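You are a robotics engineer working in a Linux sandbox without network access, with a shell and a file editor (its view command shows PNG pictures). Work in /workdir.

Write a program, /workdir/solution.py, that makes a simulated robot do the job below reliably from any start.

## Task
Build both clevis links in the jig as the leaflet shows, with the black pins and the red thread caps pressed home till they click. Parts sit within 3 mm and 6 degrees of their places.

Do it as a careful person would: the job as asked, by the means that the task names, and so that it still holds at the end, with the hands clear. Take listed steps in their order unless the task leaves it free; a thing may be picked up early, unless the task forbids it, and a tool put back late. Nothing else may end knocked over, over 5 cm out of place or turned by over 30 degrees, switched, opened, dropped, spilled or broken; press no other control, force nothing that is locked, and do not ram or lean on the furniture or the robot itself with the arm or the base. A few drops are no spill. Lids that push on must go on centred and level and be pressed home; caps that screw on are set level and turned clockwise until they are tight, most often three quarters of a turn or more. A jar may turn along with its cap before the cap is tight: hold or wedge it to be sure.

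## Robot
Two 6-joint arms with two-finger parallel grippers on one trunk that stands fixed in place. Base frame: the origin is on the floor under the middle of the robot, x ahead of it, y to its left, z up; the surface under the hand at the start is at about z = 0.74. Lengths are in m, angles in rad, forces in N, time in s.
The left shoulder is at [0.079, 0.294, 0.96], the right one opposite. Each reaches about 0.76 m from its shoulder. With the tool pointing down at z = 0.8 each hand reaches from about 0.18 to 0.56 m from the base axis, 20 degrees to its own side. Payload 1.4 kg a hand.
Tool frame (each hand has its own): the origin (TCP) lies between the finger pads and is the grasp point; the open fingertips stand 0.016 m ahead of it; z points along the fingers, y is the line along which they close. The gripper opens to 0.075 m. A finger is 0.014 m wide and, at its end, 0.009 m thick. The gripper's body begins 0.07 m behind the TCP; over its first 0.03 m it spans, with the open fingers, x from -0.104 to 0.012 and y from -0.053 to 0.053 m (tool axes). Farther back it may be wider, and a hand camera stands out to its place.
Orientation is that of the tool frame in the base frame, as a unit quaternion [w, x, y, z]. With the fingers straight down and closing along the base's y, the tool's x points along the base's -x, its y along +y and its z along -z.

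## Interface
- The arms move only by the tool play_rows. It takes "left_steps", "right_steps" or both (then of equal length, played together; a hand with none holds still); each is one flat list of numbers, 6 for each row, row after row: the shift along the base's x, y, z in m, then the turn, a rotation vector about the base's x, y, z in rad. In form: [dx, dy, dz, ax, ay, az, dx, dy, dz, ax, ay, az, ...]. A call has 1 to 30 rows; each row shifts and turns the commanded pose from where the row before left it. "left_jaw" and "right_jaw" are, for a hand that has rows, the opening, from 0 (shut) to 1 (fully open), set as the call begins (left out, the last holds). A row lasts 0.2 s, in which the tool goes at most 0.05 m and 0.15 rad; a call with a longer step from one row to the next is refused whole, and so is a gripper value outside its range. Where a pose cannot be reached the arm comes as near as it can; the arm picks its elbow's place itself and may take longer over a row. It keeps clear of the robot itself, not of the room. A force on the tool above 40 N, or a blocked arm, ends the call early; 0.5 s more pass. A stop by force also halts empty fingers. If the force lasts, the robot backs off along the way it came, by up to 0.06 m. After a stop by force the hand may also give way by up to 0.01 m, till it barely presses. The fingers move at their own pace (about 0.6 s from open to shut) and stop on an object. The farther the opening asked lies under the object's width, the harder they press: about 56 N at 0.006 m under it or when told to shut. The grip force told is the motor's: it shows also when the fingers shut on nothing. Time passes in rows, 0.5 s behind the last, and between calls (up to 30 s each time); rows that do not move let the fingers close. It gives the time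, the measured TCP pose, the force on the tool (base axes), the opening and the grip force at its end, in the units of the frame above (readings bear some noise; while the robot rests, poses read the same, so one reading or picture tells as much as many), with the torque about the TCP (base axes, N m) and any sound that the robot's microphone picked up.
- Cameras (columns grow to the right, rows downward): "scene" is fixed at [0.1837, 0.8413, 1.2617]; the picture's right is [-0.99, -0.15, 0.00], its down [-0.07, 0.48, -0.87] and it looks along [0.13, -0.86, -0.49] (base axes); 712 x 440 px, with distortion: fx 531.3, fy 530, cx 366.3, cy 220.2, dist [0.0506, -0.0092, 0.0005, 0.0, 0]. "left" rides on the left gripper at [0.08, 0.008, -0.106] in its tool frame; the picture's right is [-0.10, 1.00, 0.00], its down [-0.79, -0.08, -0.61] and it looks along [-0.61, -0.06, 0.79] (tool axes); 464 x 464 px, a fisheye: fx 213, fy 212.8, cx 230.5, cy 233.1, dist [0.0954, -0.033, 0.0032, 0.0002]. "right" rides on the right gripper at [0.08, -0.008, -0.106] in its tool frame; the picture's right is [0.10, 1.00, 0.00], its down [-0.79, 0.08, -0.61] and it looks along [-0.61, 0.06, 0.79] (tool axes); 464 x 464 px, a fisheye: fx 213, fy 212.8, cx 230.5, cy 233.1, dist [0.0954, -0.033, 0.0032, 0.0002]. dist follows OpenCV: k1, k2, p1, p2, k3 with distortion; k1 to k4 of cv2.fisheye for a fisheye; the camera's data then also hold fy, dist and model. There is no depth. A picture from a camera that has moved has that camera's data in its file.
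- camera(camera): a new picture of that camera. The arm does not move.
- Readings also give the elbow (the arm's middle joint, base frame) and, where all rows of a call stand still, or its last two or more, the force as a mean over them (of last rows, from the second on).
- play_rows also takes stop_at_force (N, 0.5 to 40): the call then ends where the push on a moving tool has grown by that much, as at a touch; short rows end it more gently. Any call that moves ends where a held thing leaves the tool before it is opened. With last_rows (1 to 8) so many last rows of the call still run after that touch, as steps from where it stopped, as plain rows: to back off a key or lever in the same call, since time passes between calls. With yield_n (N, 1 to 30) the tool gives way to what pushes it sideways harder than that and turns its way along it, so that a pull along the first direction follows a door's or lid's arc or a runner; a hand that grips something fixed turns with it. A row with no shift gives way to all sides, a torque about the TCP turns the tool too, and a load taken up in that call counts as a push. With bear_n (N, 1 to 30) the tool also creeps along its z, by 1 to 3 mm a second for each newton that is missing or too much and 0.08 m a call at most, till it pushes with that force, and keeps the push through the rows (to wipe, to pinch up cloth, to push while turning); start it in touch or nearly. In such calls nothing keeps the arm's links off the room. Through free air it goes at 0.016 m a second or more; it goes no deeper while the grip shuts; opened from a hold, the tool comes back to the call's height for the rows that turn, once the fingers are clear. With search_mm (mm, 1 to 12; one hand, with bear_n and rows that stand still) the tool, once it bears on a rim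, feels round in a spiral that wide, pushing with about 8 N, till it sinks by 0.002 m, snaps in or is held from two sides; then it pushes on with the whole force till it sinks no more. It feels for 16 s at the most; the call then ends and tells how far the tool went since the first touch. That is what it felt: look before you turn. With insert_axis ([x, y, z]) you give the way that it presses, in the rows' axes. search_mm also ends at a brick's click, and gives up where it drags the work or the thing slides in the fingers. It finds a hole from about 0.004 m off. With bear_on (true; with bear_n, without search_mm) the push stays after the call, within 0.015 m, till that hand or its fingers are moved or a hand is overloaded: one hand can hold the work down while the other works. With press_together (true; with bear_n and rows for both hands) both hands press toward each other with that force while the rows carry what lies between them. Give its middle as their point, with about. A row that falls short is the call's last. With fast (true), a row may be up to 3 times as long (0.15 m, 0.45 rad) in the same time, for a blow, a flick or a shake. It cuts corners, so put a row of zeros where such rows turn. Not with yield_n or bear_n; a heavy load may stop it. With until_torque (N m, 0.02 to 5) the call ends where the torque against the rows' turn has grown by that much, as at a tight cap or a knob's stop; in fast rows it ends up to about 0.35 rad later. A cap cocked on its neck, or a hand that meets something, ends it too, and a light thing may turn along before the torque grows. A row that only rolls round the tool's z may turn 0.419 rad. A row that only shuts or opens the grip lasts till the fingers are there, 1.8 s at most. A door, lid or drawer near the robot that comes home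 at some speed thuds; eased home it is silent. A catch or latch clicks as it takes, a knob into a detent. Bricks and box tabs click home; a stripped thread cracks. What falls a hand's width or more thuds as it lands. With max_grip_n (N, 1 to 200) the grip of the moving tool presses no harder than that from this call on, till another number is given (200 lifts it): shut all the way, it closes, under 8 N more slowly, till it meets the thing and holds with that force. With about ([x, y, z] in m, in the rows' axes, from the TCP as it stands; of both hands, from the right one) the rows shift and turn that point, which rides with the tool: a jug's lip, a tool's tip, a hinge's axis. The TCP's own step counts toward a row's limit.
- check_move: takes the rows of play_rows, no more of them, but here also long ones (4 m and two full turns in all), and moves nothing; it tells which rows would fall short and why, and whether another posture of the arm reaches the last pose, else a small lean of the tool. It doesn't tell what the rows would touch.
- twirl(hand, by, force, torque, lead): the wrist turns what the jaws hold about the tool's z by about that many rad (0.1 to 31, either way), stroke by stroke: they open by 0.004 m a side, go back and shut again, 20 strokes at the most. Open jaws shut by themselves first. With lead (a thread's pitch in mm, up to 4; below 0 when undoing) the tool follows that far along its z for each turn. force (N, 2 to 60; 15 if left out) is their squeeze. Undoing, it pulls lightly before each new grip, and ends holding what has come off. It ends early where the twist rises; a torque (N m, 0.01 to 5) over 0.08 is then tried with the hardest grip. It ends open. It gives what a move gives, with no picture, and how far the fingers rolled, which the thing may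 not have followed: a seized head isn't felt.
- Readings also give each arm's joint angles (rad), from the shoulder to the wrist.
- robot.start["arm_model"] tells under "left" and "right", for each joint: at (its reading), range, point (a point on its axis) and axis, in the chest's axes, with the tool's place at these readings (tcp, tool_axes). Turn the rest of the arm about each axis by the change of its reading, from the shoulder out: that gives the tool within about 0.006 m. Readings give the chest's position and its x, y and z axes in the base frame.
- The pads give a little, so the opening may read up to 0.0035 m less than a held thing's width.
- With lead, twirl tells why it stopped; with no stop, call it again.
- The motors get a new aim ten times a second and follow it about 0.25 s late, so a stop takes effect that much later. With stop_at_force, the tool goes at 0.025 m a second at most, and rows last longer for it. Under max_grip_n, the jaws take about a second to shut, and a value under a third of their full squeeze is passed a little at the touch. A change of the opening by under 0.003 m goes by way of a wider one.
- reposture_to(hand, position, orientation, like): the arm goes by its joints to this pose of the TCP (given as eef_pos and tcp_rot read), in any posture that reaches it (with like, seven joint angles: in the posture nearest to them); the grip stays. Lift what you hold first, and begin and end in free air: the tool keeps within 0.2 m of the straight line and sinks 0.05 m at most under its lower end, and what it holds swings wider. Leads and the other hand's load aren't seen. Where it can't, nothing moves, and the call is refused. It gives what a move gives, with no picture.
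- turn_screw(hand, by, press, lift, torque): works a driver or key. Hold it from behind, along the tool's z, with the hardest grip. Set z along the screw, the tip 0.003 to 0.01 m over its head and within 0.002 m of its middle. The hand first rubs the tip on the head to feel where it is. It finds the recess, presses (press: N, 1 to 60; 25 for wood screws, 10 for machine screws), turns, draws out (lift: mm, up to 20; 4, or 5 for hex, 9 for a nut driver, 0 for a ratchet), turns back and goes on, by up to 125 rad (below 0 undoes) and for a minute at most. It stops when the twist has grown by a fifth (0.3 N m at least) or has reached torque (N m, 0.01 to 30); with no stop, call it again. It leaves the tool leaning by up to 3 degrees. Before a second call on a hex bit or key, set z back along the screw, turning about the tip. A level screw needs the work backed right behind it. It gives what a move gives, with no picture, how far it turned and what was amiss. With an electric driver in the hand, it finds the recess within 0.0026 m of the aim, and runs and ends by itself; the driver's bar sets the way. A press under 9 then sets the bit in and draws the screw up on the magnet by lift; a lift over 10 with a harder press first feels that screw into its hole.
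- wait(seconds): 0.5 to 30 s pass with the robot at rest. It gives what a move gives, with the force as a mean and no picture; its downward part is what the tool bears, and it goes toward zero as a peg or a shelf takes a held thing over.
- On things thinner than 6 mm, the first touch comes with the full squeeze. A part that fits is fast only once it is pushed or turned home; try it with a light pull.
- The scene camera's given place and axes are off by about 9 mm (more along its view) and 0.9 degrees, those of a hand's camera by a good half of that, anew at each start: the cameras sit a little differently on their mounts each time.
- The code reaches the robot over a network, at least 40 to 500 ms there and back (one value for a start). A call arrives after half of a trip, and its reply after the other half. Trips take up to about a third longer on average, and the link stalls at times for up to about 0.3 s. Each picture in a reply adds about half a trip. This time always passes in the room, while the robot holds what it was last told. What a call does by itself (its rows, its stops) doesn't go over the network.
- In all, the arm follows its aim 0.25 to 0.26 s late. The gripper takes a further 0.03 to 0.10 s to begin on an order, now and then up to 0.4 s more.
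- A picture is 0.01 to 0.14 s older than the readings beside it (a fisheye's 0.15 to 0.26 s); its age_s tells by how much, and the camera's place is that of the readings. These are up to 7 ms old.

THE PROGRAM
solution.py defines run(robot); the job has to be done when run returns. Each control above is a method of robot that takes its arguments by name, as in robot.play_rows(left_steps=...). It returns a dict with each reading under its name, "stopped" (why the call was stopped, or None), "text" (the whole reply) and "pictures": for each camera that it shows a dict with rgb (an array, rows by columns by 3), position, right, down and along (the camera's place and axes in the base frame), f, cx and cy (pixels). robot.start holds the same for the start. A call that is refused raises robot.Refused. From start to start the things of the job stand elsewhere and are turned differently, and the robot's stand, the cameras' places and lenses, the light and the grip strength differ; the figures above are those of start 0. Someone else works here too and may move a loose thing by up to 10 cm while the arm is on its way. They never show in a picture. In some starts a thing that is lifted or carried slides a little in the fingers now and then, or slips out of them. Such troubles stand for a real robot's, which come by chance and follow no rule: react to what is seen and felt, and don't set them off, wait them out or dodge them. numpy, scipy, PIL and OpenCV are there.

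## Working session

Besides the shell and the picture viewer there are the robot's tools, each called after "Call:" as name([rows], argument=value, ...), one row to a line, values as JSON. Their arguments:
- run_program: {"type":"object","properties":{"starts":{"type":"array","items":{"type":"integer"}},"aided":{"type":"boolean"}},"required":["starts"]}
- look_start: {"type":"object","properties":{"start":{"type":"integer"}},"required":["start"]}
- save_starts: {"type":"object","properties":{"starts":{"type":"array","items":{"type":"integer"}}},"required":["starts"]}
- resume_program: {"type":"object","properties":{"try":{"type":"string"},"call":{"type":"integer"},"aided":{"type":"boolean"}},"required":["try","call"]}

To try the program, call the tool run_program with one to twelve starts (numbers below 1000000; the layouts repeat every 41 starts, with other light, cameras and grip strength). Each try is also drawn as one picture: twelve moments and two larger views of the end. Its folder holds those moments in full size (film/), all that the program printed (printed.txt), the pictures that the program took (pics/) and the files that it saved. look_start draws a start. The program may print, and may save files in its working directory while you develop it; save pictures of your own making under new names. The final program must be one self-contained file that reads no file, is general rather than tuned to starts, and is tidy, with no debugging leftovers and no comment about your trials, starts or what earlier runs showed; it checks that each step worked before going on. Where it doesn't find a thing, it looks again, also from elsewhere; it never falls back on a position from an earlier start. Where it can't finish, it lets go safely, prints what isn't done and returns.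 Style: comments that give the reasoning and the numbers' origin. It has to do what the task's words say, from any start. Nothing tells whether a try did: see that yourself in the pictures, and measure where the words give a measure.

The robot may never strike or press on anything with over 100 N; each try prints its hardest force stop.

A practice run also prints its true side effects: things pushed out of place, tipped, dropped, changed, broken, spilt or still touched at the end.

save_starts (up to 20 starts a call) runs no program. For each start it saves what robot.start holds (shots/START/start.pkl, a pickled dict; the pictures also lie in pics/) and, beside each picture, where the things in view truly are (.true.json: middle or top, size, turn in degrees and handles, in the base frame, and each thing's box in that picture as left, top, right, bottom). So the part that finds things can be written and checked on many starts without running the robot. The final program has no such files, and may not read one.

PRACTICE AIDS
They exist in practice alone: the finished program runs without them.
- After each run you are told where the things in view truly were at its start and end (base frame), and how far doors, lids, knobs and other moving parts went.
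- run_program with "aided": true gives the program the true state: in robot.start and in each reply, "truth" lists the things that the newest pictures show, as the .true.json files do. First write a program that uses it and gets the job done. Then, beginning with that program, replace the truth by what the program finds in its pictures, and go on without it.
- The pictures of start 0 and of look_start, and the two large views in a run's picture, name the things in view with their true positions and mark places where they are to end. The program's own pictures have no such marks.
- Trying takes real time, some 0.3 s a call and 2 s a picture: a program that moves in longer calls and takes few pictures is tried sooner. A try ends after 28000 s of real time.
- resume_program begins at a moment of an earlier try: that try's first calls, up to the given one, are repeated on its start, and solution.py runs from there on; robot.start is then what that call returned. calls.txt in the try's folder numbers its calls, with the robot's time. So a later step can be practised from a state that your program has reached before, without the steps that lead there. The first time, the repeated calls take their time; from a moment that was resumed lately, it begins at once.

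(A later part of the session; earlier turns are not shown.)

```bash
cd /workdir; cat src/60_plan.py src/65_look.py
```

```text
# ---------------------------------------------------------------- choosing grips

def skin(shape):
    """Points all over a shape, about 2 mm apart or closer."""
    points = []
    for corners in shape.corners:
        for a, b, c in corners[ConvexHull(corners).simplices]:
            a, b, c = sorted((a, b, c), key=lambda p: np.linalg.norm(p - (a + b + c) / 3))
            n = int(np.linalg.norm(c - a) / 0.002) + 2
            for u in np.linspace(0, 1, n):
                points.extend(np.linspace(a + u * (c - a), b + u * (c - b), int(np.linalg.norm(b - a) * (1 - u) / 0.002) + 2))
    points = np.array(points)
    return points[np.unique(np.rint(points / 0.001), axis=0, return_index=True)[1]]


class Grips:
    """Tool poses G in a part's frame, with the part's width between the pads and how little they are liked."""

    def __init__(self, entries):
        self.G, self.width, self.cost = (np.array(column) for column in zip(*entries))


def grip(point, yaw, roll, tilt, pad, width, cost):
    """The part's point lies at pad = (x, z) in the tool frame; sizes in mm, angles in degrees."""
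    R = rot(2, yaw * DEG) @ rot(0, roll * DEG) @ tool_axes(0, tilt * DEG)
    return pose((point - R @ (pad[0], 0, pad[1])) * MM, R), width * MM, cost


def near_tip(tilt, depth):
    """A spot on the pad that lies about `depth` above its lowest corner when it is tilted so."""
    angle = tilt * DEG
    corner = np.array([6 if tilt > 0 else -5, 16]) if abs(tilt) > 30 else np.array([0.5 + tilt / 30 * 5.5, 16])
    lowest = max(x * np.sin(angle) + 16 * np.cos(angle) for x in (6, -5))
    up = -np.array([np.sin(angle), np.cos(angle)])
    return corner + up * (depth - lowest - corner @ up)


def list_grips(kind):
    tilts = (-25, -15, 0, 10, 20, 30, 38, 45, 50)
    if kind in NESTS:
        eye = NESTS[kind][1]
        for tilt, roll in product(tilts, (0, -7, 7, -13, 13)):
            # Leaning sideways, the pads hold a flat bar by its edges only.
            for x in (0, -eye / 2, eye / 2):
                yield grip((x, 0, 0), 0, roll, tilt, near_tip(tilt, 3.4 - abs(roll) / 6), 17.5, 0.3 * (x != 0) + abs(roll) / 8)
            for yaw, end, shift in product((-35, -25, 25, 35), (1, -1), (0, 3)):
                yield grip((end * eye, 0, 0), yaw, roll, tilt, near_tip(tilt, 3.4 - abs(roll) / 5) + (shift, 0), 25.2,
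                           1.5 + abs(roll) / 8 + shift / 10)
    elif kind == "fork":
        for tilt, yaw in product(tilts, (0, 180)):
            yield grip((21, 0, 2), yaw, 0, tilt, near_tip(tilt, 7), 24.5, 0)
            yield grip((22.65, 0, 0), yaw + 90, 0, tilt, near_tip(tilt, 7), 69.8, 1)
            yield grip((21, 0, 0), yaw, 90, tilt, near_tip(tilt, 5), 23.8, 0)
            for roll, x in product(range(-80, 91, 10), (45, 49, 54)):
                yield grip((x, 0, 0), yaw, roll, tilt, near_tip(tilt, 5), 11.5, 0.8 + (x - 45) / 40)
    else:
        for tilt in (0, 10, 20, 30, 38, 44, 50, 55, 60, 68, 78, 90, 105, 120, 135, 150, 165, 180):
            for tilt in {tilt, -tilt if 0 < tilt < 180 else tilt}:
                if kind == "bush":
                    # The nearer the fingertips it is held, the deeper it can be led into the bar.
                    yield grip((0, 0, 4.8), 0, 0, tilt, near_tip(tilt, 4.2) if abs(tilt) <= 20 else (0, 11.8), 20, 0)
                    yield grip((0, 0, -3), 0, 0, tilt, near_tip(np.clip(wrap((tilt + 180) * DEG) / DEG, -45, 45), 3), 14.8, 1)
                elif kind == "pin":
                    yield grip((0, 0, 16.5 if abs(tilt) <= 60 else 14.5), 0, 0, tilt, (0, 11.5), 17.4, 0)
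                else:
                    for z, pad in product((0, 4, 7), ((-1, 11.5), (0, 13))):
                        # Seen along its axis, its distance from the camera does not matter.
                        askew = abs(np.sin((tilt + 35) * DEG))
                        yield grip((0, 0, z), 0, 0, tilt, pad, 16.5, abs(z - 3) / 30 + (pad[1] - 11.5) / 3 + 1.5 * askew)
        if kind == "cap":
            for roll, tilt in product((90, -90), (0, 20, 40)):
                yield grip((0, 0, 0), 0, roll, tilt, near_tip(tilt, 4.5), 21.7, 0.5)


def usable_grips(kind):
    """Those grips in which the pads meet the part only where they are meant to."""
    points, kept = skin(SHAPES[kind]), []
    for G, width, cost in list_grips(kind):
        x, y, z = act(inv(G), points).T / MM
        between = (z < 16.5) & (x < 6.8) & (x > -5.8 - (16 - z) * 1.07)
        leaning = abs(G[2, 1]) * 9 if kind in NESTS else 0
        if between.any() and np.abs(y[between]).max() < width / MM / 2 + 0.4 + leaning / 2:
            kept.append((G, width, cost))
    return Grips(kept)


GRIPS = {kind: usable_grips(kind) for kind in SHAPES}
# The turns that leave a part looking the same.
TURNS = {kind: pose(R=rot(0 if kind == "fork" else 2, np.arange(0, 360, 10 if kind in ("bush", "pin", "cap") else 180) * DEG))
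         for kind in SHAPES}
HOVER = pose((0, 0, -0.035))        # from here the camera sees a part whole, ahead of the fingertips
SPARE = 0.008                       # the jaws open this much wider than the part


def pose_costs(calibration, room, hand, T, opening):
    """What speaks against each of these tool poses: infinite where it cannot be had."""
    q, slack = calibration.joints(hand, T)
    slack = np.minimum(slack, 2.75 - q[:, 2])       # folded more, the hand meets its own arm
    cost = np.where(slack > 0.03, 3 * np.maximum(0.3 - slack, 0), np.inf)
    ok = np.isfinite(cost)
    T, q, opening = T[ok], q[ok], (opening + np.zeros(len(T)))[ok]
    tips, body = fingers(T, opening), act(T, BODY)
    to_robot = gap_to_robot(hand, T, q, opening) / MM
    tight, near, wide = (room.gap(*pair) / MM for pair in ((room.tight, tips), (room.near, tips), (room.wide, body)))
    to_walls = np.minimum(room.gap(room.walls, body), room.gap(room.walls, tips)) / MM
    cost[ok] += np.where((to_robot > 3) & (tight > 0.3) & (wide > 2), 0, np.inf) + (
        np.clip(1.5 - to_robot / 8, 0, 1.5) + np.clip(-near / 4, 0, 0.8) + 0.5 * np.clip(1 - wide / 12, 0, 1)
        + np.clip(-to_walls / 3, 0, 30))
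    return cost


def grip_costs(calibration, room, hand, kind, way, grips, picking):
    """For each grip: the least cost of holding a part along these poses, to be picked up or let go at the
    last one, and the turn of the part that gives it."""
    held = TURNS[kind] @ grips.G[:, None]
    T = way[-1] @ held
    lean, roll = np.arccos(np.clip(-T[..., 2, 2], -1, 1)) / DEG, np.arcsin(np.abs(T[..., 2, 1]).clip(0, 1)) / DEG
    base = np.where(lean < 63, 0.02 * np.maximum(lean - 8, 0) + 0.02 * roll, np.inf)
    worst, shut = np.zeros(base.shape), grips.width[:, None] + np.zeros_like(base)
    poses = [(T, shut + SPARE), (T, shut), (raised(T, 0.02), shut + SPARE * (not picking))]
    for P, opening in poses + ([(T @ HOVER, shut + SPARE)] if picking else [(W @ held, shut) for W in way[:-1]]):
        ok = np.isfinite(base + worst)
        if ok.any():
            worst[ok] = np.maximum(worst[ok], pose_costs(calibration, room, hand, P[ok], opening[ok]))
    return (base + worst).min(1), (base + worst).argmin(1)


def levelled(kind, T):
    """A round part's frame, spun so that its y is level: the listed grips then include level ones."""
    if kind not in ("bush", "pin", "cap"):
        return T
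    y = unit(np.cross(UP, T[:3, 2])) if not is_upright(kind, T) else unit(np.cross(T[:3, 2], (1, 0, 0)))
    return pose(T[:3, 3], np.c_[np.cross(y, T[:3, 2]), y, T[:3, 2]])


# Heights over the plate (mm) of the seated parts' origins, and where a cap's middle lies on its fork.
BAR_HEIGHT, FORK_HEIGHT = SADDLE + 4.5, 11.9
BUSH_HEIGHT, PIN_HEIGHT, CAP_ALONG = SADDLE + 9 - 4.1, 2 * FORK_HEIGHT - 8.2, 48.5
# From the first look down to where it is let go: shifts (mm) of a part from its seat, in its own frame.
APPROACH = {"blue": [(0, 0, 16), (0, 0, 1)], "green": [(0, 0, 16), (0, 0, 1)], "bush": [(0, 0, 16), (0, 0, 6)],
            "fork": [(43, 0, 9), (43, 0, 0)], "pin": [(0, 0, 37), (0, 0, 2)], "cap": [(0, 0, 28), (0, 0, -2.5)]}


def seat_pose(kind, nest, end):
    """Where a part belongs, in the jig's frame; end is +1 or -1 for the two ends of a nest."""
    x, hole, _ = NESTS[nest]
    outward = rot(2, (end or 1) * np.pi / 2)
    if kind == "cap":
        return pose(np.multiply((x, end * (hole + CAP_ALONG), FORK_HEIGHT), MM), outward @ rot(1, np.pi / 2))
    height = {"bush": BUSH_HEIGHT, "fork": FORK_HEIGHT, "pin": PIN_HEIGHT}.get(kind, BAR_HEIGHT)
    return pose(np.multiply((x, end * hole, height), MM), outward)


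class Place:
    """Somewhere to bring a part: its poses on the way in. seat is (kind, nest, end), or None for a put-down."""

    def __init__(self, way, seat=None, cost=0.0):
        self.way, self.seat, self.cost = way, seat, cost


def seat_place(world, seat):
    T = world.calibration.jig() @ seat_pose(*seat)
    return Place([T @ pose(np.multiply(shift, MM)) for shift in APPROACH[seat[0]]], seat)


def stopovers(world, room, kind):
    """Free spots where a part could be put down, in each way it can rest, to be gripped afresh."""
    on_table = cv2.resize(np.uint8(world.table > 0.15), None, fx=5, fy=5, interpolation=cv2.INTER_NEAREST)
    corner = np.rint((np.array([axis[0] for axis in TABLE_AXES]) - MAP_CORNER) / MM)
    on_table = cv2.warpAffine(on_table, np.array([[1, 0, corner[1]], [0, 1, corner[0]]]), MAP_SIZE[::-1])
    free = on_table & (room.tight < TABLE + MM) & (room.walls == 0)
    elbow_room = cv2.distanceTransform(np.uint8(free), cv2.DIST_L2, 3) * MM
    spots, places = grid(np.arange(0.24, 0.6, 0.01), np.arange(-0.36, 0.37, 0.01), TABLE).reshape(-1, 3), []
    for rest, dislike in PUT_DOWN[kind]:
        for yaw in [0] if is_upright(kind, rest) else np.arange(0, 180 if kind in NESTS else 360, 30) * DEG:
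            core = Part(kind, pose(R=rot(2, yaw)) @ rest).core()
            space = elbow_room[tuple(np.moveaxis(cells(spots[:, None] + core), -1, 0))].min(1)
            for wish in ((0.42, 0), (0.38, 0.22), (0.38, -0.22), (0.5, 0.05)):
                merit = np.minimum(space, 0.045) * 5 - np.linalg.norm(spots[:, :2] - wish, axis=1) - 9 * (space < 0.028)
                T = pose(spots[merit.argmax()], rot(2, yaw)) @ rest
                if merit.max() > -1 and not any(np.abs(T - place.way[-1]).max() < 0.03 for place in places):
                    places.append(Place([raised(T, 0.015), T], cost=dislike))
    if kind == "cap" and world.rack is not None:
        for cradle, turn in product(CRADLES, (0, np.pi)):
            T = world.rack @ cradle @ pose(R=rot(0, turn))
            if room.tight[tuple(cells(T[:3, 3]))] < T[2, 3]:
                places.append(Place([raised(T, 0.015), levelled(kind, T)], cost=2.5))
    return places


# How a part may be put down, and the cost of that: round things may roll off, a standing pin may topple.
PUT_DOWN = {"blue": [(resting(4.5), 2)], "green": [(resting(4.5), 2)], "fork": [(resting(11.9), 2)],
            "bush": [(resting(5.5), 2), (resting(9.6, 85), 5)], "pin": [(resting(21.5), 4), (resting(7.6, 82), 4)],
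            "cap": [(resting(11), 4), (resting(11, 180), 4), (resting(8.2, 90), 5)]}


CHANCE = np.random.default_rng(0)


class Planner:
    """Finds the hand and grip that bring a part to its seat, if need be by way of one or two put-downs."""

    def __init__(self, world, kind):
        self.world, self.kind, self.grips, self.room = world, kind, GRIPS[kind], world.room()

    def costs(self, way, picking, room=None):
        """Costs and turns, each by hand and grip."""
        both = [grip_costs(self.world.calibration, room or self.room, hand, self.kind, way, self.grips, picking)
                for hand in HANDS]
        return np.array([cost for cost, _ in both]), np.array([turn for _, turn in both])

    def onward(self, places, goal_costs, room):
        """For each stopover, the cost of getting from there to the goal."""
        take = np.array([self.costs(place.way[-1:], True, room)[0] for place in places]) + self.grips.cost
        put = np.array([self.costs(place.way, False, room)[0] for place in places])
        direct = (take + goal_costs).min((1, 2)) + [place.cost for place in places]
        twice = (take + (put + direct[:, None, None]).min(0)).min((1, 2)) + [place.cost for place in places]
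        return np.minimum(direct, twice), put

    def choose(self, parts, seats, active):
        """The next move, or None if there is none."""
        if not parts:
            return None
        for part in parts:
            part.T = levelled(self.kind, part.T)
        goals = [seat_place(self.world, seat) for seat in seats]
        rooms = [self.world.room(part) for part in parts]
        takes = [self.costs([part.T], True, room) for part, room in zip(parts, rooms)]
        extra = self.grips.cost + np.array([[0.3 * (hand != active)] for hand in HANDS])
        # After failures chance has a say, so that the same grip is not tried over and over.
        takes = [(cost + extra + min(part.failures, 3) * CHANCE.random(cost.shape), turn)
                 for part, (cost, turn) in zip(parts, takes)]
        # A bush has only its thin flange to be held by; from a hand that leans far it is better gripped afresh.
        steep = (self.kind == "bush") * np.maximum(np.arccos(np.clip(-self.grips.G[:, 2, 2], -1, 1)) / DEG - 25, 0) / 2
        puts = [self.costs(goal.way, False)[0] + np.minimum(steep, 6) for goal in goals]
        table = np.array([[(take + put).min() for put in puts] for take, _ in takes])
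        worth = np.minimum(table, 9) + [[min(take.min(), 30) / 10 + 2 * part.failures] for part, (take, _) in zip(parts, takes)]
        for i, k in sorted(zip(*linear_sum_assignment(worth)), key=lambda pair: worth[pair]):
            (take, turn), total, place = takes[i], takes[i][0] + puts[k], goals[k]
            if total.min() > 4.5 and np.isfinite(take.min()):
                places = stopovers(self.world, rooms[i], self.kind)
                for stop, rest, put in zip(places, *self.onward(places, puts[k], rooms[i])):
                    if (take + put + rest).min() < total.min():
                        total, place = take + put + rest, stop
            h, j = np.unravel_index(total.argmin(), total.shape)
            if np.isfinite(total[h, j]):
                G = TURNS[self.kind][turn[h, j]] @ self.grips.G[j]
                last = grip_costs(self.world.calibration, rooms[i], HANDS[h], self.kind, place.way,
                                  Grips([(G, self.grips.width[j], 0)]), False)[1][0]
                return Move(parts[i], HANDS[h], G, self.grips.width[j], place, last, goals[k], total[h, j])


class Move:
    """G is the tool's pose in the part's frame; place is where it goes now, goal its seat."""

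    def __init__(self, part, hand, G, width, place, turn, goal, cost):
        self.part, self.hand, self.G, self.width = part, hand, G, width
        self.place, self.turn, self.goal, self.cost = place, turn, goal, cost


# ---------------------------------------------------------------- looking for things with either hand

SEARCH_POINTS = np.array([(x, y, TABLE) for y in (-0.38, -0.22, -0.07, 0.07, 0.22, 0.38) for x in (0.27, 0.44, 0.62)])


class Station:
    """Both arms, and what they have seen and heard."""

    def __init__(self, robot):
        self.calibration, self.sounds, self.world = Calibration(), [], None
        self.arms = {hand: Arm(robot, hand, self.calibration, self.sounds) for hand in HANDS}
        # The hand that starts farther from the middle is the first to make room.
        self.active = max(HANDS, key=lambda hand: abs(self.arms[hand].read[1, 3]))

    def room(self):
        if self.world:
            return self.world.room()
        # Until the table has been seen, the hands keep high over it and away from its far end and sides.
        walls = np.zeros(MAP_SIZE, np.float32)
        walls[470:] = walls[:, :200] = walls[:, -200:] = 2
        return Room([(Shape().piece(box((100, 700), (-600, 600), (740, 800))), np.eye(4))], walls)

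    def park(self):
        self.arms[self.active].travel(own_side(self.active, *PARKING), self.room())

    def use(self, hand):
        """The hands cannot come within 0.2 m of each other, so one waits aside while the other works."""
        if self.active != hand:
            self.park()
        self.active = hand
        return self.arms[hand]

    def best_of(self, T, dislike, opening, room):
        """The hand and the index of the best of these ways (rows of tool poses); None if none can be had."""
        costs = {hand: dislike + 0.8 * (hand != self.active) + pose_costs(
            self.calibration, room, hand, T.reshape(-1, 4, 4), opening).reshape(len(T), -1).max(1) for hand in HANDS}
        hand = min(HANDS, key=lambda hand: costs[hand].min())
        return (hand, costs[hand].argmin()) if np.isfinite(costs[hand].min()) else None

    def survey(self, shift):
        views = []
        for hand in sorted(HANDS, key=lambda hand: hand == self.active):
            arm, own = self.use(hand), []
            for *place, opening in SURVEY:
                arm.travel(pose(shift) @ own_side(hand, *place), self.room(), opening)
                own.append(arm.look())
            if arm.table_colour is None:
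                arm.table_colour = table_colour(own)
                for view in own:
                    view.balance(arm.table_colour)
            views += own
        return views

    def look_round(self):
        """Find the jig, calibrate the arms on it and note the loose parts."""
        views = []
        for shift in ((0, 0, 0), (0.02, 0, 0.04)):
            views += self.survey(shift)
            self.calibration.forget()
            if calibrate(self.calibration, views):
                self.world = World(self.calibration, views)
                self.world.notice(views)
                say("found", [part.kind for part in self.world.loose])  #dbg
                return
        raise Trouble("the jig was not found")

    def view_of(self, point, yaw):
        """A picture of a spot from 0.2 m off, about along yaw; None if no hand gets there."""
        options = list(product(np.arange(-90, 91, 15) * DEG, np.arange(-20, 51, 10) * DEG, (0.09, 0.13), (0, 0.04)))
        T = np.array([pose(point + up * UP, tool_axes(turn, tilt)) @ pose((0.02, 0, -back))
                      for turn, tilt, back, up in options])
        room, eye = self.room(), act(T, [(0.08, 0, -0.106)])[:, 0]
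        dislike = np.array([abs(turn - yaw) + 2 * abs(tilt + 0.1) + 5 * back + 5 * up for turn, tilt, back, up in options])
        dislike[(room.gap(room.wide, fingers(T, 0.02)) < 0.015) | (eye[:, 0] < SLAB_EDGE[0])] = np.inf
        best = self.best_of(T, dislike, 0.02, room)
        if best:
            arm = self.use(best[0])
            arm.travel(T[best[1]], room, 0.02)
            return arm.look()

    def search(self, kind, spots):
        """Look at these (point, yaw) in turn, until one more part of this kind is known."""
        count = len(self.world.parts(kind))
        for point, yaw in spots:
            view = self.view_of(np.r_[point[:2], TABLE], yaw)
            if view:
                self.world.notice([view], around(point, 0.15))
                say("search", kind, np.array(point), view.hand, [part.kind for part in self.world.loose])  #dbg
            if len(self.world.parts(kind)) > count:
                return True
            count = len(self.world.parts(kind))
        return False

    def find_again(self, part, point):
        """Forget where a part was thought to lie, and look for it round a point."""
        world = self.world
        world.loose = [other for other in world.loose if other is not part]
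        known = world.parts(part.kind)
        if not self.search(part.kind, [(point, yaw) for yaw in (0, 1, -1)]):
            world.hints[part.kind].append((9, point))
        for other in world.parts(part.kind):
            if other not in known:
                other.failures = part.failures + 1

    def search_table(self, kind, yaw):
        """Look for a missing part: first at the likely spots, then all over the table."""
        hints = [point for _, point in sorted(self.world.hints[kind], key=lambda hint: -hint[0])[:4]]
        self.world.hints[kind] = []
        if kind == "cap" and self.world.rack is not None:
            hints.append(self.world.rack[:3, 3])
        # The grid is gone through from the side of the best hint, so that the hands change over only once.
        side = 1 if hints and hints[0][1] > 0 else -1
        return self.search(kind, [(point, yaw) for point in hints + list(SEARCH_POINTS[::-side])])
```

```bash
cd /workdir; cat src/70_skills.py src/75_fit.py
```

```text
# ---------------------------------------------------------------- picking a part up and putting it down

PAD = np.array([0, 0, 11 * MM])             # where the pads hold, in the tool frame


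class Load:
    """A part in a hand; H is its pose in the tool frame."""

    def __init__(self, part, H, tool):
        self.shape, self.H, self.prior, self.match = part.shape, H, H, 0.0
        # The pads centre it and square it. How high it lay is known least well.
        level = tool[:3, :3].T @ np.c_[unit(np.cross(tool[:3, 1], UP)), tool[:3, 1], UP]
        self.cov = (spread((0.9, 0.3, 1.2), 0, H[:3, :3].T @ level)
                    + self.scatter(0, (1, 1.2, 1.5 if part.kind in NESTS else 1)))

    def scatter(self, shift, turn):
        """A covariance from deviations along the tool's axes."""
        G = inv(self.H)
        return spread(shift, turn, G[:3, :3], act(G, PAD))

    def refit(self, view):
        """Measure how the part lies in the fingers; False if it should show but does not. Its distance from
        the camera hardly shows, so the fit starts from how it was gripped, unless it has clearly slid since."""
        if SLAB.hides(view.T[:3, 3], act(view.tool, [PAD]), 8 * MM)[0]:
            return True
        found = fit(view, self.shape, view.tool @ self.prior, self.cov, trials=500)
        say("held", fmt(step_between(self.H, inv(view.tool) @ found.T)), "m%.2f s%.2f l%d" % (found.match, found.support, found.length))  #dbg
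        if found.match < max(self.match - 0.15, 0.6):
            slid = fit(view, self.shape, view.tool @ self.H, self.scatter((3, 0.5, 3), (3, 7, 3)), trials=3000)
            say("SLID?", fmt(step_between(self.H, inv(view.tool) @ slid.T)), "m%.2f>%.2f s%.2f>%.2f" % (found.match, slid.match, found.support, slid.support))  #dbg
            if slid.match + slid.support > found.match + found.support + 0.25:
                found, self.prior = slid, inv(view.tool) @ slid.T
        if found.match > 0.45:
            self.H, self.match = inv(view.tool) @ found.T, found.match
        keep(view, self.shape, view.tool @ self.H, "held")  #dbg
        return found.match > 0.45

    def shift(self, by):
        """Take the part to lie farther by this vector (tool axes) than the pictures had it."""
        self.H, self.prior = pose(by) @ self.H, pose(by) @ self.prior

    def points(self):
        return act(self.H, np.vstack(self.shape.corners)[::3])


class Carrier:
    """One arm moving one part."""

    def __init__(self, station, move):
        self.station, self.world, self.move = station, station.world, move
        self.part, self.kind = move.part, move.part.kind
        self.arm = station.use(move.hand)
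        self.load = self.picked_at = self.turn = None

    def approach(self):
        """Go up to the part; returns its pose as the hand sees it, or None if the plan no longer holds."""
        arm, world, move, part = self.arm, self.world, self.move, self.part
        opening, planned = move.width + SPARE, part.T
        # A look from higher up, clear of the slab, tells where on the table it and its neighbours lie now.
        high = raised(part.T @ move.G @ HOVER, 0.05)
        high[0, 3] += max(0, SLAB_EDGE[0] + 0.015 - act(high, (0.08, 0, -0.106))[0])
        arm.travel(arm.aloft(high, 0), world.room(), opening)
        view = arm.look()
        world.notice([view], around(part.middle(), 0.06))
        keep(view, part.shape, part.T, "hover")  #dbg
        say("first", fmt(step_between(planned, part.T)), part.seen_in is view)  #dbg
        if part not in world.loose or part.seen_in is not view:
            return None
        T, room = part.T @ move.G, world.room(part)
        if not np.isfinite(pose_costs(world.calibration, room, arm.hand, raised(T, 3 * MM)[None], opening)[0]):
            return None
        # A second look from close by tells where it lies from the fingers.
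        arm.line(raised(T @ HOVER, 0.025), T @ HOVER, step=0.02)
        view, around_it = arm.look(), [(shape, at, 0) for shape, at in world.things(part)[1:]]
        found = fit(view, part.shape, part.T, on_table(self.kind, part.T, 1.4, 2, lift=1), around_it, 600)
        keep(view, part.shape, found.T, "hover")  #dbg
        say("hover", fmt(step_between(part.T, found.T)), "m%.2f s%.2f l%d" % (found.match, found.support, found.length))  #dbg
        return found.T if found.match > 0.6 else part.T

    def pick(self, seen):
        arm, move, part = self.arm, self.move, self.part
        T = seen @ move.G
        arm.line(T @ pose((0, 0, -0.028)), T @ pose((0, 0, -0.02)), T, step=0.011)
        if not arm.settle(T, (1.5, 1.5, 1)):
            raise Trouble(f"the fingers do not get down to the {self.kind}")
        # Shutting, the pads move the part only along their own y and square it to themselves.
        missed = untwist(inv(arm.pose()) @ T) * (1, 0, 1, 0, 1, 0)
        arm.grip(0)
        say("width", arm.width / MM, move.width / MM, fmt(missed))  #dbg
        if not -4 * MM < arm.width - move.width < 2 * MM:
            raise Trouble(f"the fingers did not get the {self.kind}")
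        self.load, self.picked_at = Load(part, twist(missed) @ inv(move.G), T), arm.pose()
        self.world.loose.remove(part)
        free = pose(part.way_out) @ arm.pose()
        arm.line(free, raised(free, 0.022), step=0.005 if part.way_out.any() else 0.012)
        if not self.load.refit(arm.look()):
            raise Trouble(f"the {self.kind} does not lie in the fingers as it should")

    def holding(self):
        return self.load is not None and self.arm.width > 5 * MM

    def tool_for(self, T, shift=(0, 0, 0)):
        """The tool's pose that puts the part at T, shifted by so many mm in that frame."""
        return T @ pose(np.multiply(shift, MM)) @ self.turn @ inv(self.load.H)

    def cost_of(self, place, room):
        """The cost of bringing the part there as it is held now, and the best turn of it."""
        grips = Grips([(inv(self.load.H), self.move.width, 0)])
        cost, turn = grip_costs(self.world.calibration, room, self.arm.hand, self.kind, place.way, grips, False)
        return cost[0], turn[0] if np.isfinite(cost[0]) else self.move.turn

    def carry(self, place):
        """Take the part to the start of its way in."""
        room = self.world.room()
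        self.turn = TURNS[self.kind][self.cost_of(place, room)[1]]
        self.arm.travel(self.tool_for(place.way[0]), room, load=self.load.points())

    def let_go(self):
        self.arm.grip(self.move.width + SPARE)
        self.part.T, self.load = self.arm.pose() @ self.load.H, None
        self.arm.line(raised(self.arm.pose(), 0.02), step=0.01)

    def set_down(self, tool, T):
        """Lower the part until it rests at T, and leave it there; tool is the tool's pose for that."""
        self.arm.line(raised(tool, 4 * MM), step=0.008, learn=0.5)
        self.arm.line(raised(tool, -2 * MM), step=0.003, learn=0)
        self.arm.relax()
        self.let_go()
        self.part.T, self.part.way_out = T, np.zeros(3)
        self.world.loose.append(self.part)

    def put_down(self, place):
        self.carry(place)
        self.load.refit(self.arm.look())
        self.set_down(self.tool_for(place.way[-1]), place.way[-1] @ self.turn)

    def put_back(self):
        """Lay the part where it came from, or on a free spot if it came out of its seat."""
        room = self.world.room()
        if self.part.way_out.any():
            self.put_down(min(stopovers(self.world, room, self.kind), key=lambda place: self.cost_of(place, room)[0]))
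        else:
            self.arm.travel(raised(self.picked_at, 0.02), room, load=self.load.points())
            self.set_down(self.picked_at, self.part.T)

    def withdraw(self):
        """Open the empty fingers and draw them up."""
        arm, self.load = self.arm, None
        arm.grip(max(arm.width + 0.004, self.move.width + SPARE))
        arm.line(raised(arm.pose(), 0.025), step=0.012)


# ---------------------------------------------------------------- fitting a part to its seat
# A fork goes in along its -x, all other parts along their -z. Sizes are in mm.

# How far a part is from its seat when its leading end meets the peg, the rails, the hole or the stud.
MOUTH = {"blue": 9.3, "green": 9.3, "bush": 9.4, "fork": 46.0, "pin": 29.7, "cap": 20.0}
# Where its other end lies, on which the shut fingers can push, and the forces (N) to try in turn.
# About 5 N make a pin or a cap click; more than 12 N sideways would bend the wrist too far.
PUSHING = {"blue": (4.5, (6,)), "green": (4.5, (6,)), "bush": (5.5, (6,)), "fork": (57.5, (2,)),
           "pin": (21.2, (6, 12, 20)), "cap": (10.9, (5, 8, 11))}
CLICKING = ("pin", "cap")
FINGER_END = 6.0        # the thickness of a finger where it pushes sideways


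def base_of(seat):
    """The seat of the part that this one goes into or onto."""
    kind, nest, end = seat
    return {"bush": (nest, nest, 0), "pin": ("fork", nest, end), "cap": ("fork", nest, end)}.get(kind)


class Fitter(Carrier):
    """One arm bringing one part to its seat; target is that seat's pose as the last picture had it."""

    def __init__(self, station, move):
        super().__init__(station, move)
        self.seat, self.out = move.goal.seat, np.eye(3)[0 if self.kind == "fork" else 2]
        self.view = self.jig = self.target = None
        self.left_at = MOUTH[self.kind]         # how far from its seat it may be once it is let go

    # ---- looking

    def sight(self, view, learn=False):
        """Measure the part and its seat in the same picture, so that the arm's errors cancel."""
        world, base, jig = self.world, base_of(self.seat), self.world.calibration.jig()
        screens = {seat: (part.shape, jig @ part.T, 1.5 * MM) for seat, part in world.seated.items()}
        if self.load:
            if not self.holding():
                raise Trouble(f"the {self.kind} has slipped out")
            self.load.refit(view)
        screens[self.seat] = self.part.shape, view.tool @ self.load.H if self.load else self.part.T, 1.5 * MM
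        found = sight_jig(world.calibration, view, screens.values(), learn)
        say("jig m%.2f l%d" % (found.match, found.length), fmt(step_between(world.calibration.jig(), found.T)), np.sqrt(np.diag(found.cov)[:3]) / MM)  #dbg
        self.view, self.jig = view, world.calibration.jig() if view.jig is None else view.jig
        keep(view, JIG, self.jig, "jig", screens.values())  #dbg
        self.target = self.jig @ seat_pose(*self.seat)
        if base:
            # A bar has about a degree of play on its pegs; a fork slides between its rails until it is pinned.
            part, slides = world.seated[base], self.kind == "pin" and self.load is not None
            play = spread((1.0 if slides else 0.4, 0.5, 0.2), (0.2, 0.2, 1.5 if self.kind == "cap" else 0.8))
            others = [screen for seat, screen in screens.items() if seat != base]
            found = fit(view, part.shape, self.jig @ seat_pose(*base), play, others, 500)
            say("base m%.2f l%d" % (found.match, found.length), fmt(untwist(inv(self.jig @ seat_pose(*base)) @ found.T)))  #dbg
            keep(view, part.shape, found.T, "base", others)  #dbg
            if found.match > 0.5 and found.length > 80:
                part.T = inv(self.jig) @ found.T
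            self.target = self.jig @ part.T @ inv(seat_pose(*base)) @ seat_pose(*self.seat)

    def offset(self):
        """Where the held part is, in mm from its seat."""
        return (inv(self.target) @ self.arm.pose() @ self.load.H)[:3, 3] / MM

    def inspect(self, view):
        """How far out of its seat the part that was let go lies; None if it does not lie on its way in."""
        self.sight(view)
        free = spread((3, 1, 0.4), (1, 0.5, 1.5)) if self.kind == "fork" else spread((0.5, 0.5, 2.5), 1.5)
        others = [(part.shape, raised(self.jig @ part.T, -2 * MM), 0) for part in self.world.seated.values()]
        fits = [fit(view, self.part.shape, self.target @ pose(self.out * far * MM), free, others, 600)
                for far in np.arange(0, self.left_at + 3, 8)]
        found = max(fits, key=lambda found: found.match + found.support)
        say("SEATED m%.2f s%.2f l%d" % (found.match, found.support, found.length), fmt(untwist(inv(self.target) @ found.T)), np.array([f.match + f.support for f in fits]))  #dbg
        keep(view, self.part.shape, found.T, "seated", others)  #dbg
        if found.match > 0.55:
            self.part.T = found.T
            return (inv(self.target) @ found.T)[:3, 3] @ self.out / MM

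    def clicked(self):
        """The catch snaps as it takes, and pops if it is pulled out again."""
        return self.kind in CLICKING and self.station.sounds[-1:] in (["snap"], ["click"])

    # ---- with the part in the fingers

    def line_up(self, shift, tolerance):
        """Bring the part to its seat, shifted so, till a picture shows it there within the tolerances."""
        for _ in range(4):
            self.arm.line(self.tool_for(self.target, shift), step=0.006, learn=0.5, shake=True)
            self.sight(self.arm.look())
            say("line_up", self.offset() - shift, fmt(step_between(self.tool_for(self.target, shift), self.arm.pose()))[3:])  #dbg
            if np.linalg.norm((self.offset() - shift) / tolerance) < 1:
                break

    def advance(self, shift):
        """Move slowly where the part may touch: the soft arm pushes with under 1 N for each mm held back."""
        self.arm.line(self.tool_for(self.target, shift), step=0.0025, learn=0)
        say("advance", np.array(shift), self.offset(), self.station.sounds)  #dbg
        return self.offset()

    def press(self, tool, point, forces):
        """Press toward the seat with growing force, until a click."""
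        for force in forces:
            if not self.clicked():
                self.arm.press(tool, -self.target[:3, :3] @ self.out * force, point)
                say("press", force, fmt(step_between(tool, self.arm.pose())), self.station.sounds)  #dbg
        self.arm.relax()

    def enter(self):
        """Get the part's leading end onto the pegs or the stud, or into the hole.

        The chamfers catch it from about a millimetre off. Pictures tell its place well but for its distance
        from the camera, so each miss is used to weigh how much farther it may truly be."""
        mouth, farther, taken = MOUTH[self.kind], np.linspace(-6, 6, 25), 0
        odds = (1 + (farther / 2) ** 2) ** -1.5
        for count, aside in enumerate((0, 0, 0, 0.7, -0.7, 0, 0.7, -0.7, 1.3, -1.3)):
            own = unit(self.load.H[:3, 3] - self.world.calibration.mount(self.arm.hand)[:3, 3])
            ray = self.target[:3, :3].T @ self.arm.pose()[:3, :3] @ own
            aim = aside * unit(np.cross(ray, UP)) + mouth * UP
            self.line_up(aim + 3.5 * UP, (0.8, 0.8, 2.5))
            at = self.advance(aim - 8 * UP)
            if self.kind in CLICKING and at[2] < mouth - 3:
                # A pin that is through the fork's upper ear draws the fork into line with the bush.
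                self.target = self.jig @ seat_pose(*self.seat) if self.kind == "pin" else self.target
                at = self.advance((mouth - 16) * UP)
            if at[2] < mouth - (9 if self.kind in CLICKING else 3):
                return
            miss = at - (mouth - 0.5) * UP + np.outer(farther - taken, ray)
            odds *= 1 - 0.85 * np.exp(-(miss[:, :2] ** 2).sum(1) / 2)
            if count < 2 and at[2] > mouth - 4:
                odds *= 0.15 + np.exp(-miss[:, 2] ** 2 / 4)       # it stands on the rim, whose place is known
            best = farther[np.convolve(odds, np.ones(3), "same").argmax()]
            say("BLOCKED", at, ray, best)  #dbg
            self.advance(at * (1, 1, 0) + (mouth + 4) * UP)
            self.load.shift(own * (best - taken) * MM)
            taken = best
        raise Trouble(f"the {self.kind} does not go in")

    def drop_in(self):
        """A bar or a bush: the fingertips meet the work first, and it falls the last bit."""
        self.enter()
        self.press(self.tool_for(self.target), self.load.H[:3, 3], (2,))

    def snap_in(self):
        self.enter()
        for _ in range(3):
            if self.offset()[2] > 5 and not self.clicked():
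                self.advance((0, 0, max(2, self.offset()[2] - 12)))
        self.press(self.tool_for(self.target), self.load.H[:3, 3], (5, 8, 11))

    def lay_in(self):
        """A fork is set on the plate with just its round nose between the rails, which then guide it. Held, it
        would jam on the bar as the wrist bends, so it is let go before that and pushed the rest of the way."""
        self.line_up((43, 0, 3.5), (2, 1.3, 2))
        self.advance((43, 0, 0))
        if self.move.width < 0.05:      # else a finger is in front of its nose
            self.advance((28, 0, 0))
        self.left_at = self.offset()[0]
        self.advance((self.left_at, 0, -2))
        self.arm.relax()

    def fit_in(self):
        self.carry(self.move.place)
        self.sight(self.arm.look(), learn=True)
        self.station.sounds.clear()
        {"fork": self.lay_in, "pin": self.snap_in, "cap": self.snap_in}.get(self.kind, self.drop_in)()
        self.let_go()

    def back_out(self):
        """Draw the held part out the way it went in."""
        far = MOUTH[self.kind] + 4 - self.offset() @ self.out
        self.arm.line(pose(self.target[:3, :3] @ self.out * max(far, 0) * MM) @ self.arm.pose(), step=0.005, learn=0)

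    # ---- with the part let go

    def pushing_grips(self):
        """Poses of the tool in the seat's frame, its shut fingers on the seated part's end, with their point
        of touch and lean. Parts that lie level are pushed with the outside of a finger, the others with the tips."""
        end, outward = self.out * PUSHING[self.kind][0] * MM, self.target[:3, :3] @ self.out
        level = abs(outward[2]) < 0.5
        yaws = heading(outward) + np.array([90, -90]) * DEG if level else np.arange(-120, 121, 15) * DEG
        for yaw, tilt in product(yaws, (-30, -25, -18, -10, 0, 10, 20)):
            R = tool_axes(yaw, tilt * DEG)
            x, z = near_tip(tilt, 7 * level)
            touch = np.array([x, -np.sign(R[:, 1] @ outward) * FINGER_END * level, z]) * MM
            yield inv(self.target) @ pose(act(self.target, end) - R @ touch, R), touch, abs(tilt)

    def push(self):
        """Push the part home with shut fingers."""
        G, touch, lean = (np.array(column) for column in zip(*self.pushing_grips()))
        opening = {"bush": 0.011, "fork": 0, "cap": 0}.get(self.kind, 0.005)
        back, near = (pose(self.out * far * MM) for far in (self.left_at + 6, 6))
        ways = np.stack([self.target @ back @ G, self.target @ near @ G], 1)
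        # Where loose parts leave no room at all, they have to be brushed aside.
        best = (self.station.best_of(ways, lean / 20, opening, self.world.room())
                or self.station.best_of(ways, lean / 20, opening, Room(self.world.fixed(), self.world.walls)))
        if not best:
            raise Trouble(f"no hand gets behind the {self.kind}")
        self.arm, G, touch = self.station.use(best[0]), G[best[1]], touch[best[1]]
        say("PUSH", best[0], ypr(self.target @ G), self.left_at)  #dbg
        room = Room(self.world.things() + [(self.part.shape, self.part.T)], self.world.walls)
        self.arm.travel(raised(self.target @ back @ G, 0.018 * (opening == 0)), room, opening)
        self.sight(self.arm.look())
        self.arm.line(self.target @ back @ G, step=0.006, learn=0.5, shake=True)
        self.arm.settle(self.target @ back @ G, (2, 2, 1.5))
        self.arm.line(self.target @ G, step=0.004, learn=0)
        self.press(self.target @ G, touch, PUSHING[self.kind][1])
        keep(self.arm.look(), self.part.shape, self.target, "pushed")  #dbg
        clear = self.target @ pose(self.out * 0.008) @ inv(self.target) @ self.arm.pose()
        self.arm.line(clear, raised(clear, 0.02), step=0.008, learn=0)

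    def is_home(self):
        """Pins and caps are home when they have clicked; the others when a picture shows them there."""
        if self.kind in CLICKING:
            return self.clicked()
        far = self.inspect(self.arm.look())
        return far is not None and far < 1.8

    def finish(self):
        """See the part home. If that fails, it counts as loose again."""
        world, part = self.world, self.part
        home = self.kind != "fork" and self.is_home()
        for _ in range(2):
            if not home:
                self.push()
                home = self.is_home()
        far = None
        for yaw in (0, 1, -1):
            view = not home and far is None and self.station.view_of(self.target[:3, 3], yaw)
            if view:
                self.arm, far = self.station.arms[view.hand], self.inspect(view)
                home = far is not None and far < 2.2 and self.kind not in CLICKING
        if home:
            say("HOME", self.seat)  #dbg
            part.T = seat_pose(*self.seat)
            world.seated[self.seat] = part
        elif far is None:
            self.station.find_again(part, self.target[:3, 3])
        else:
            say("STUCK", self.seat, far)  #dbg
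            part.way_out = self.target[:3, :3] @ self.out * max(MOUTH[self.kind] + 2 - far, 1) * MM
            part.failures += 1
            world.loose.append(part)
```

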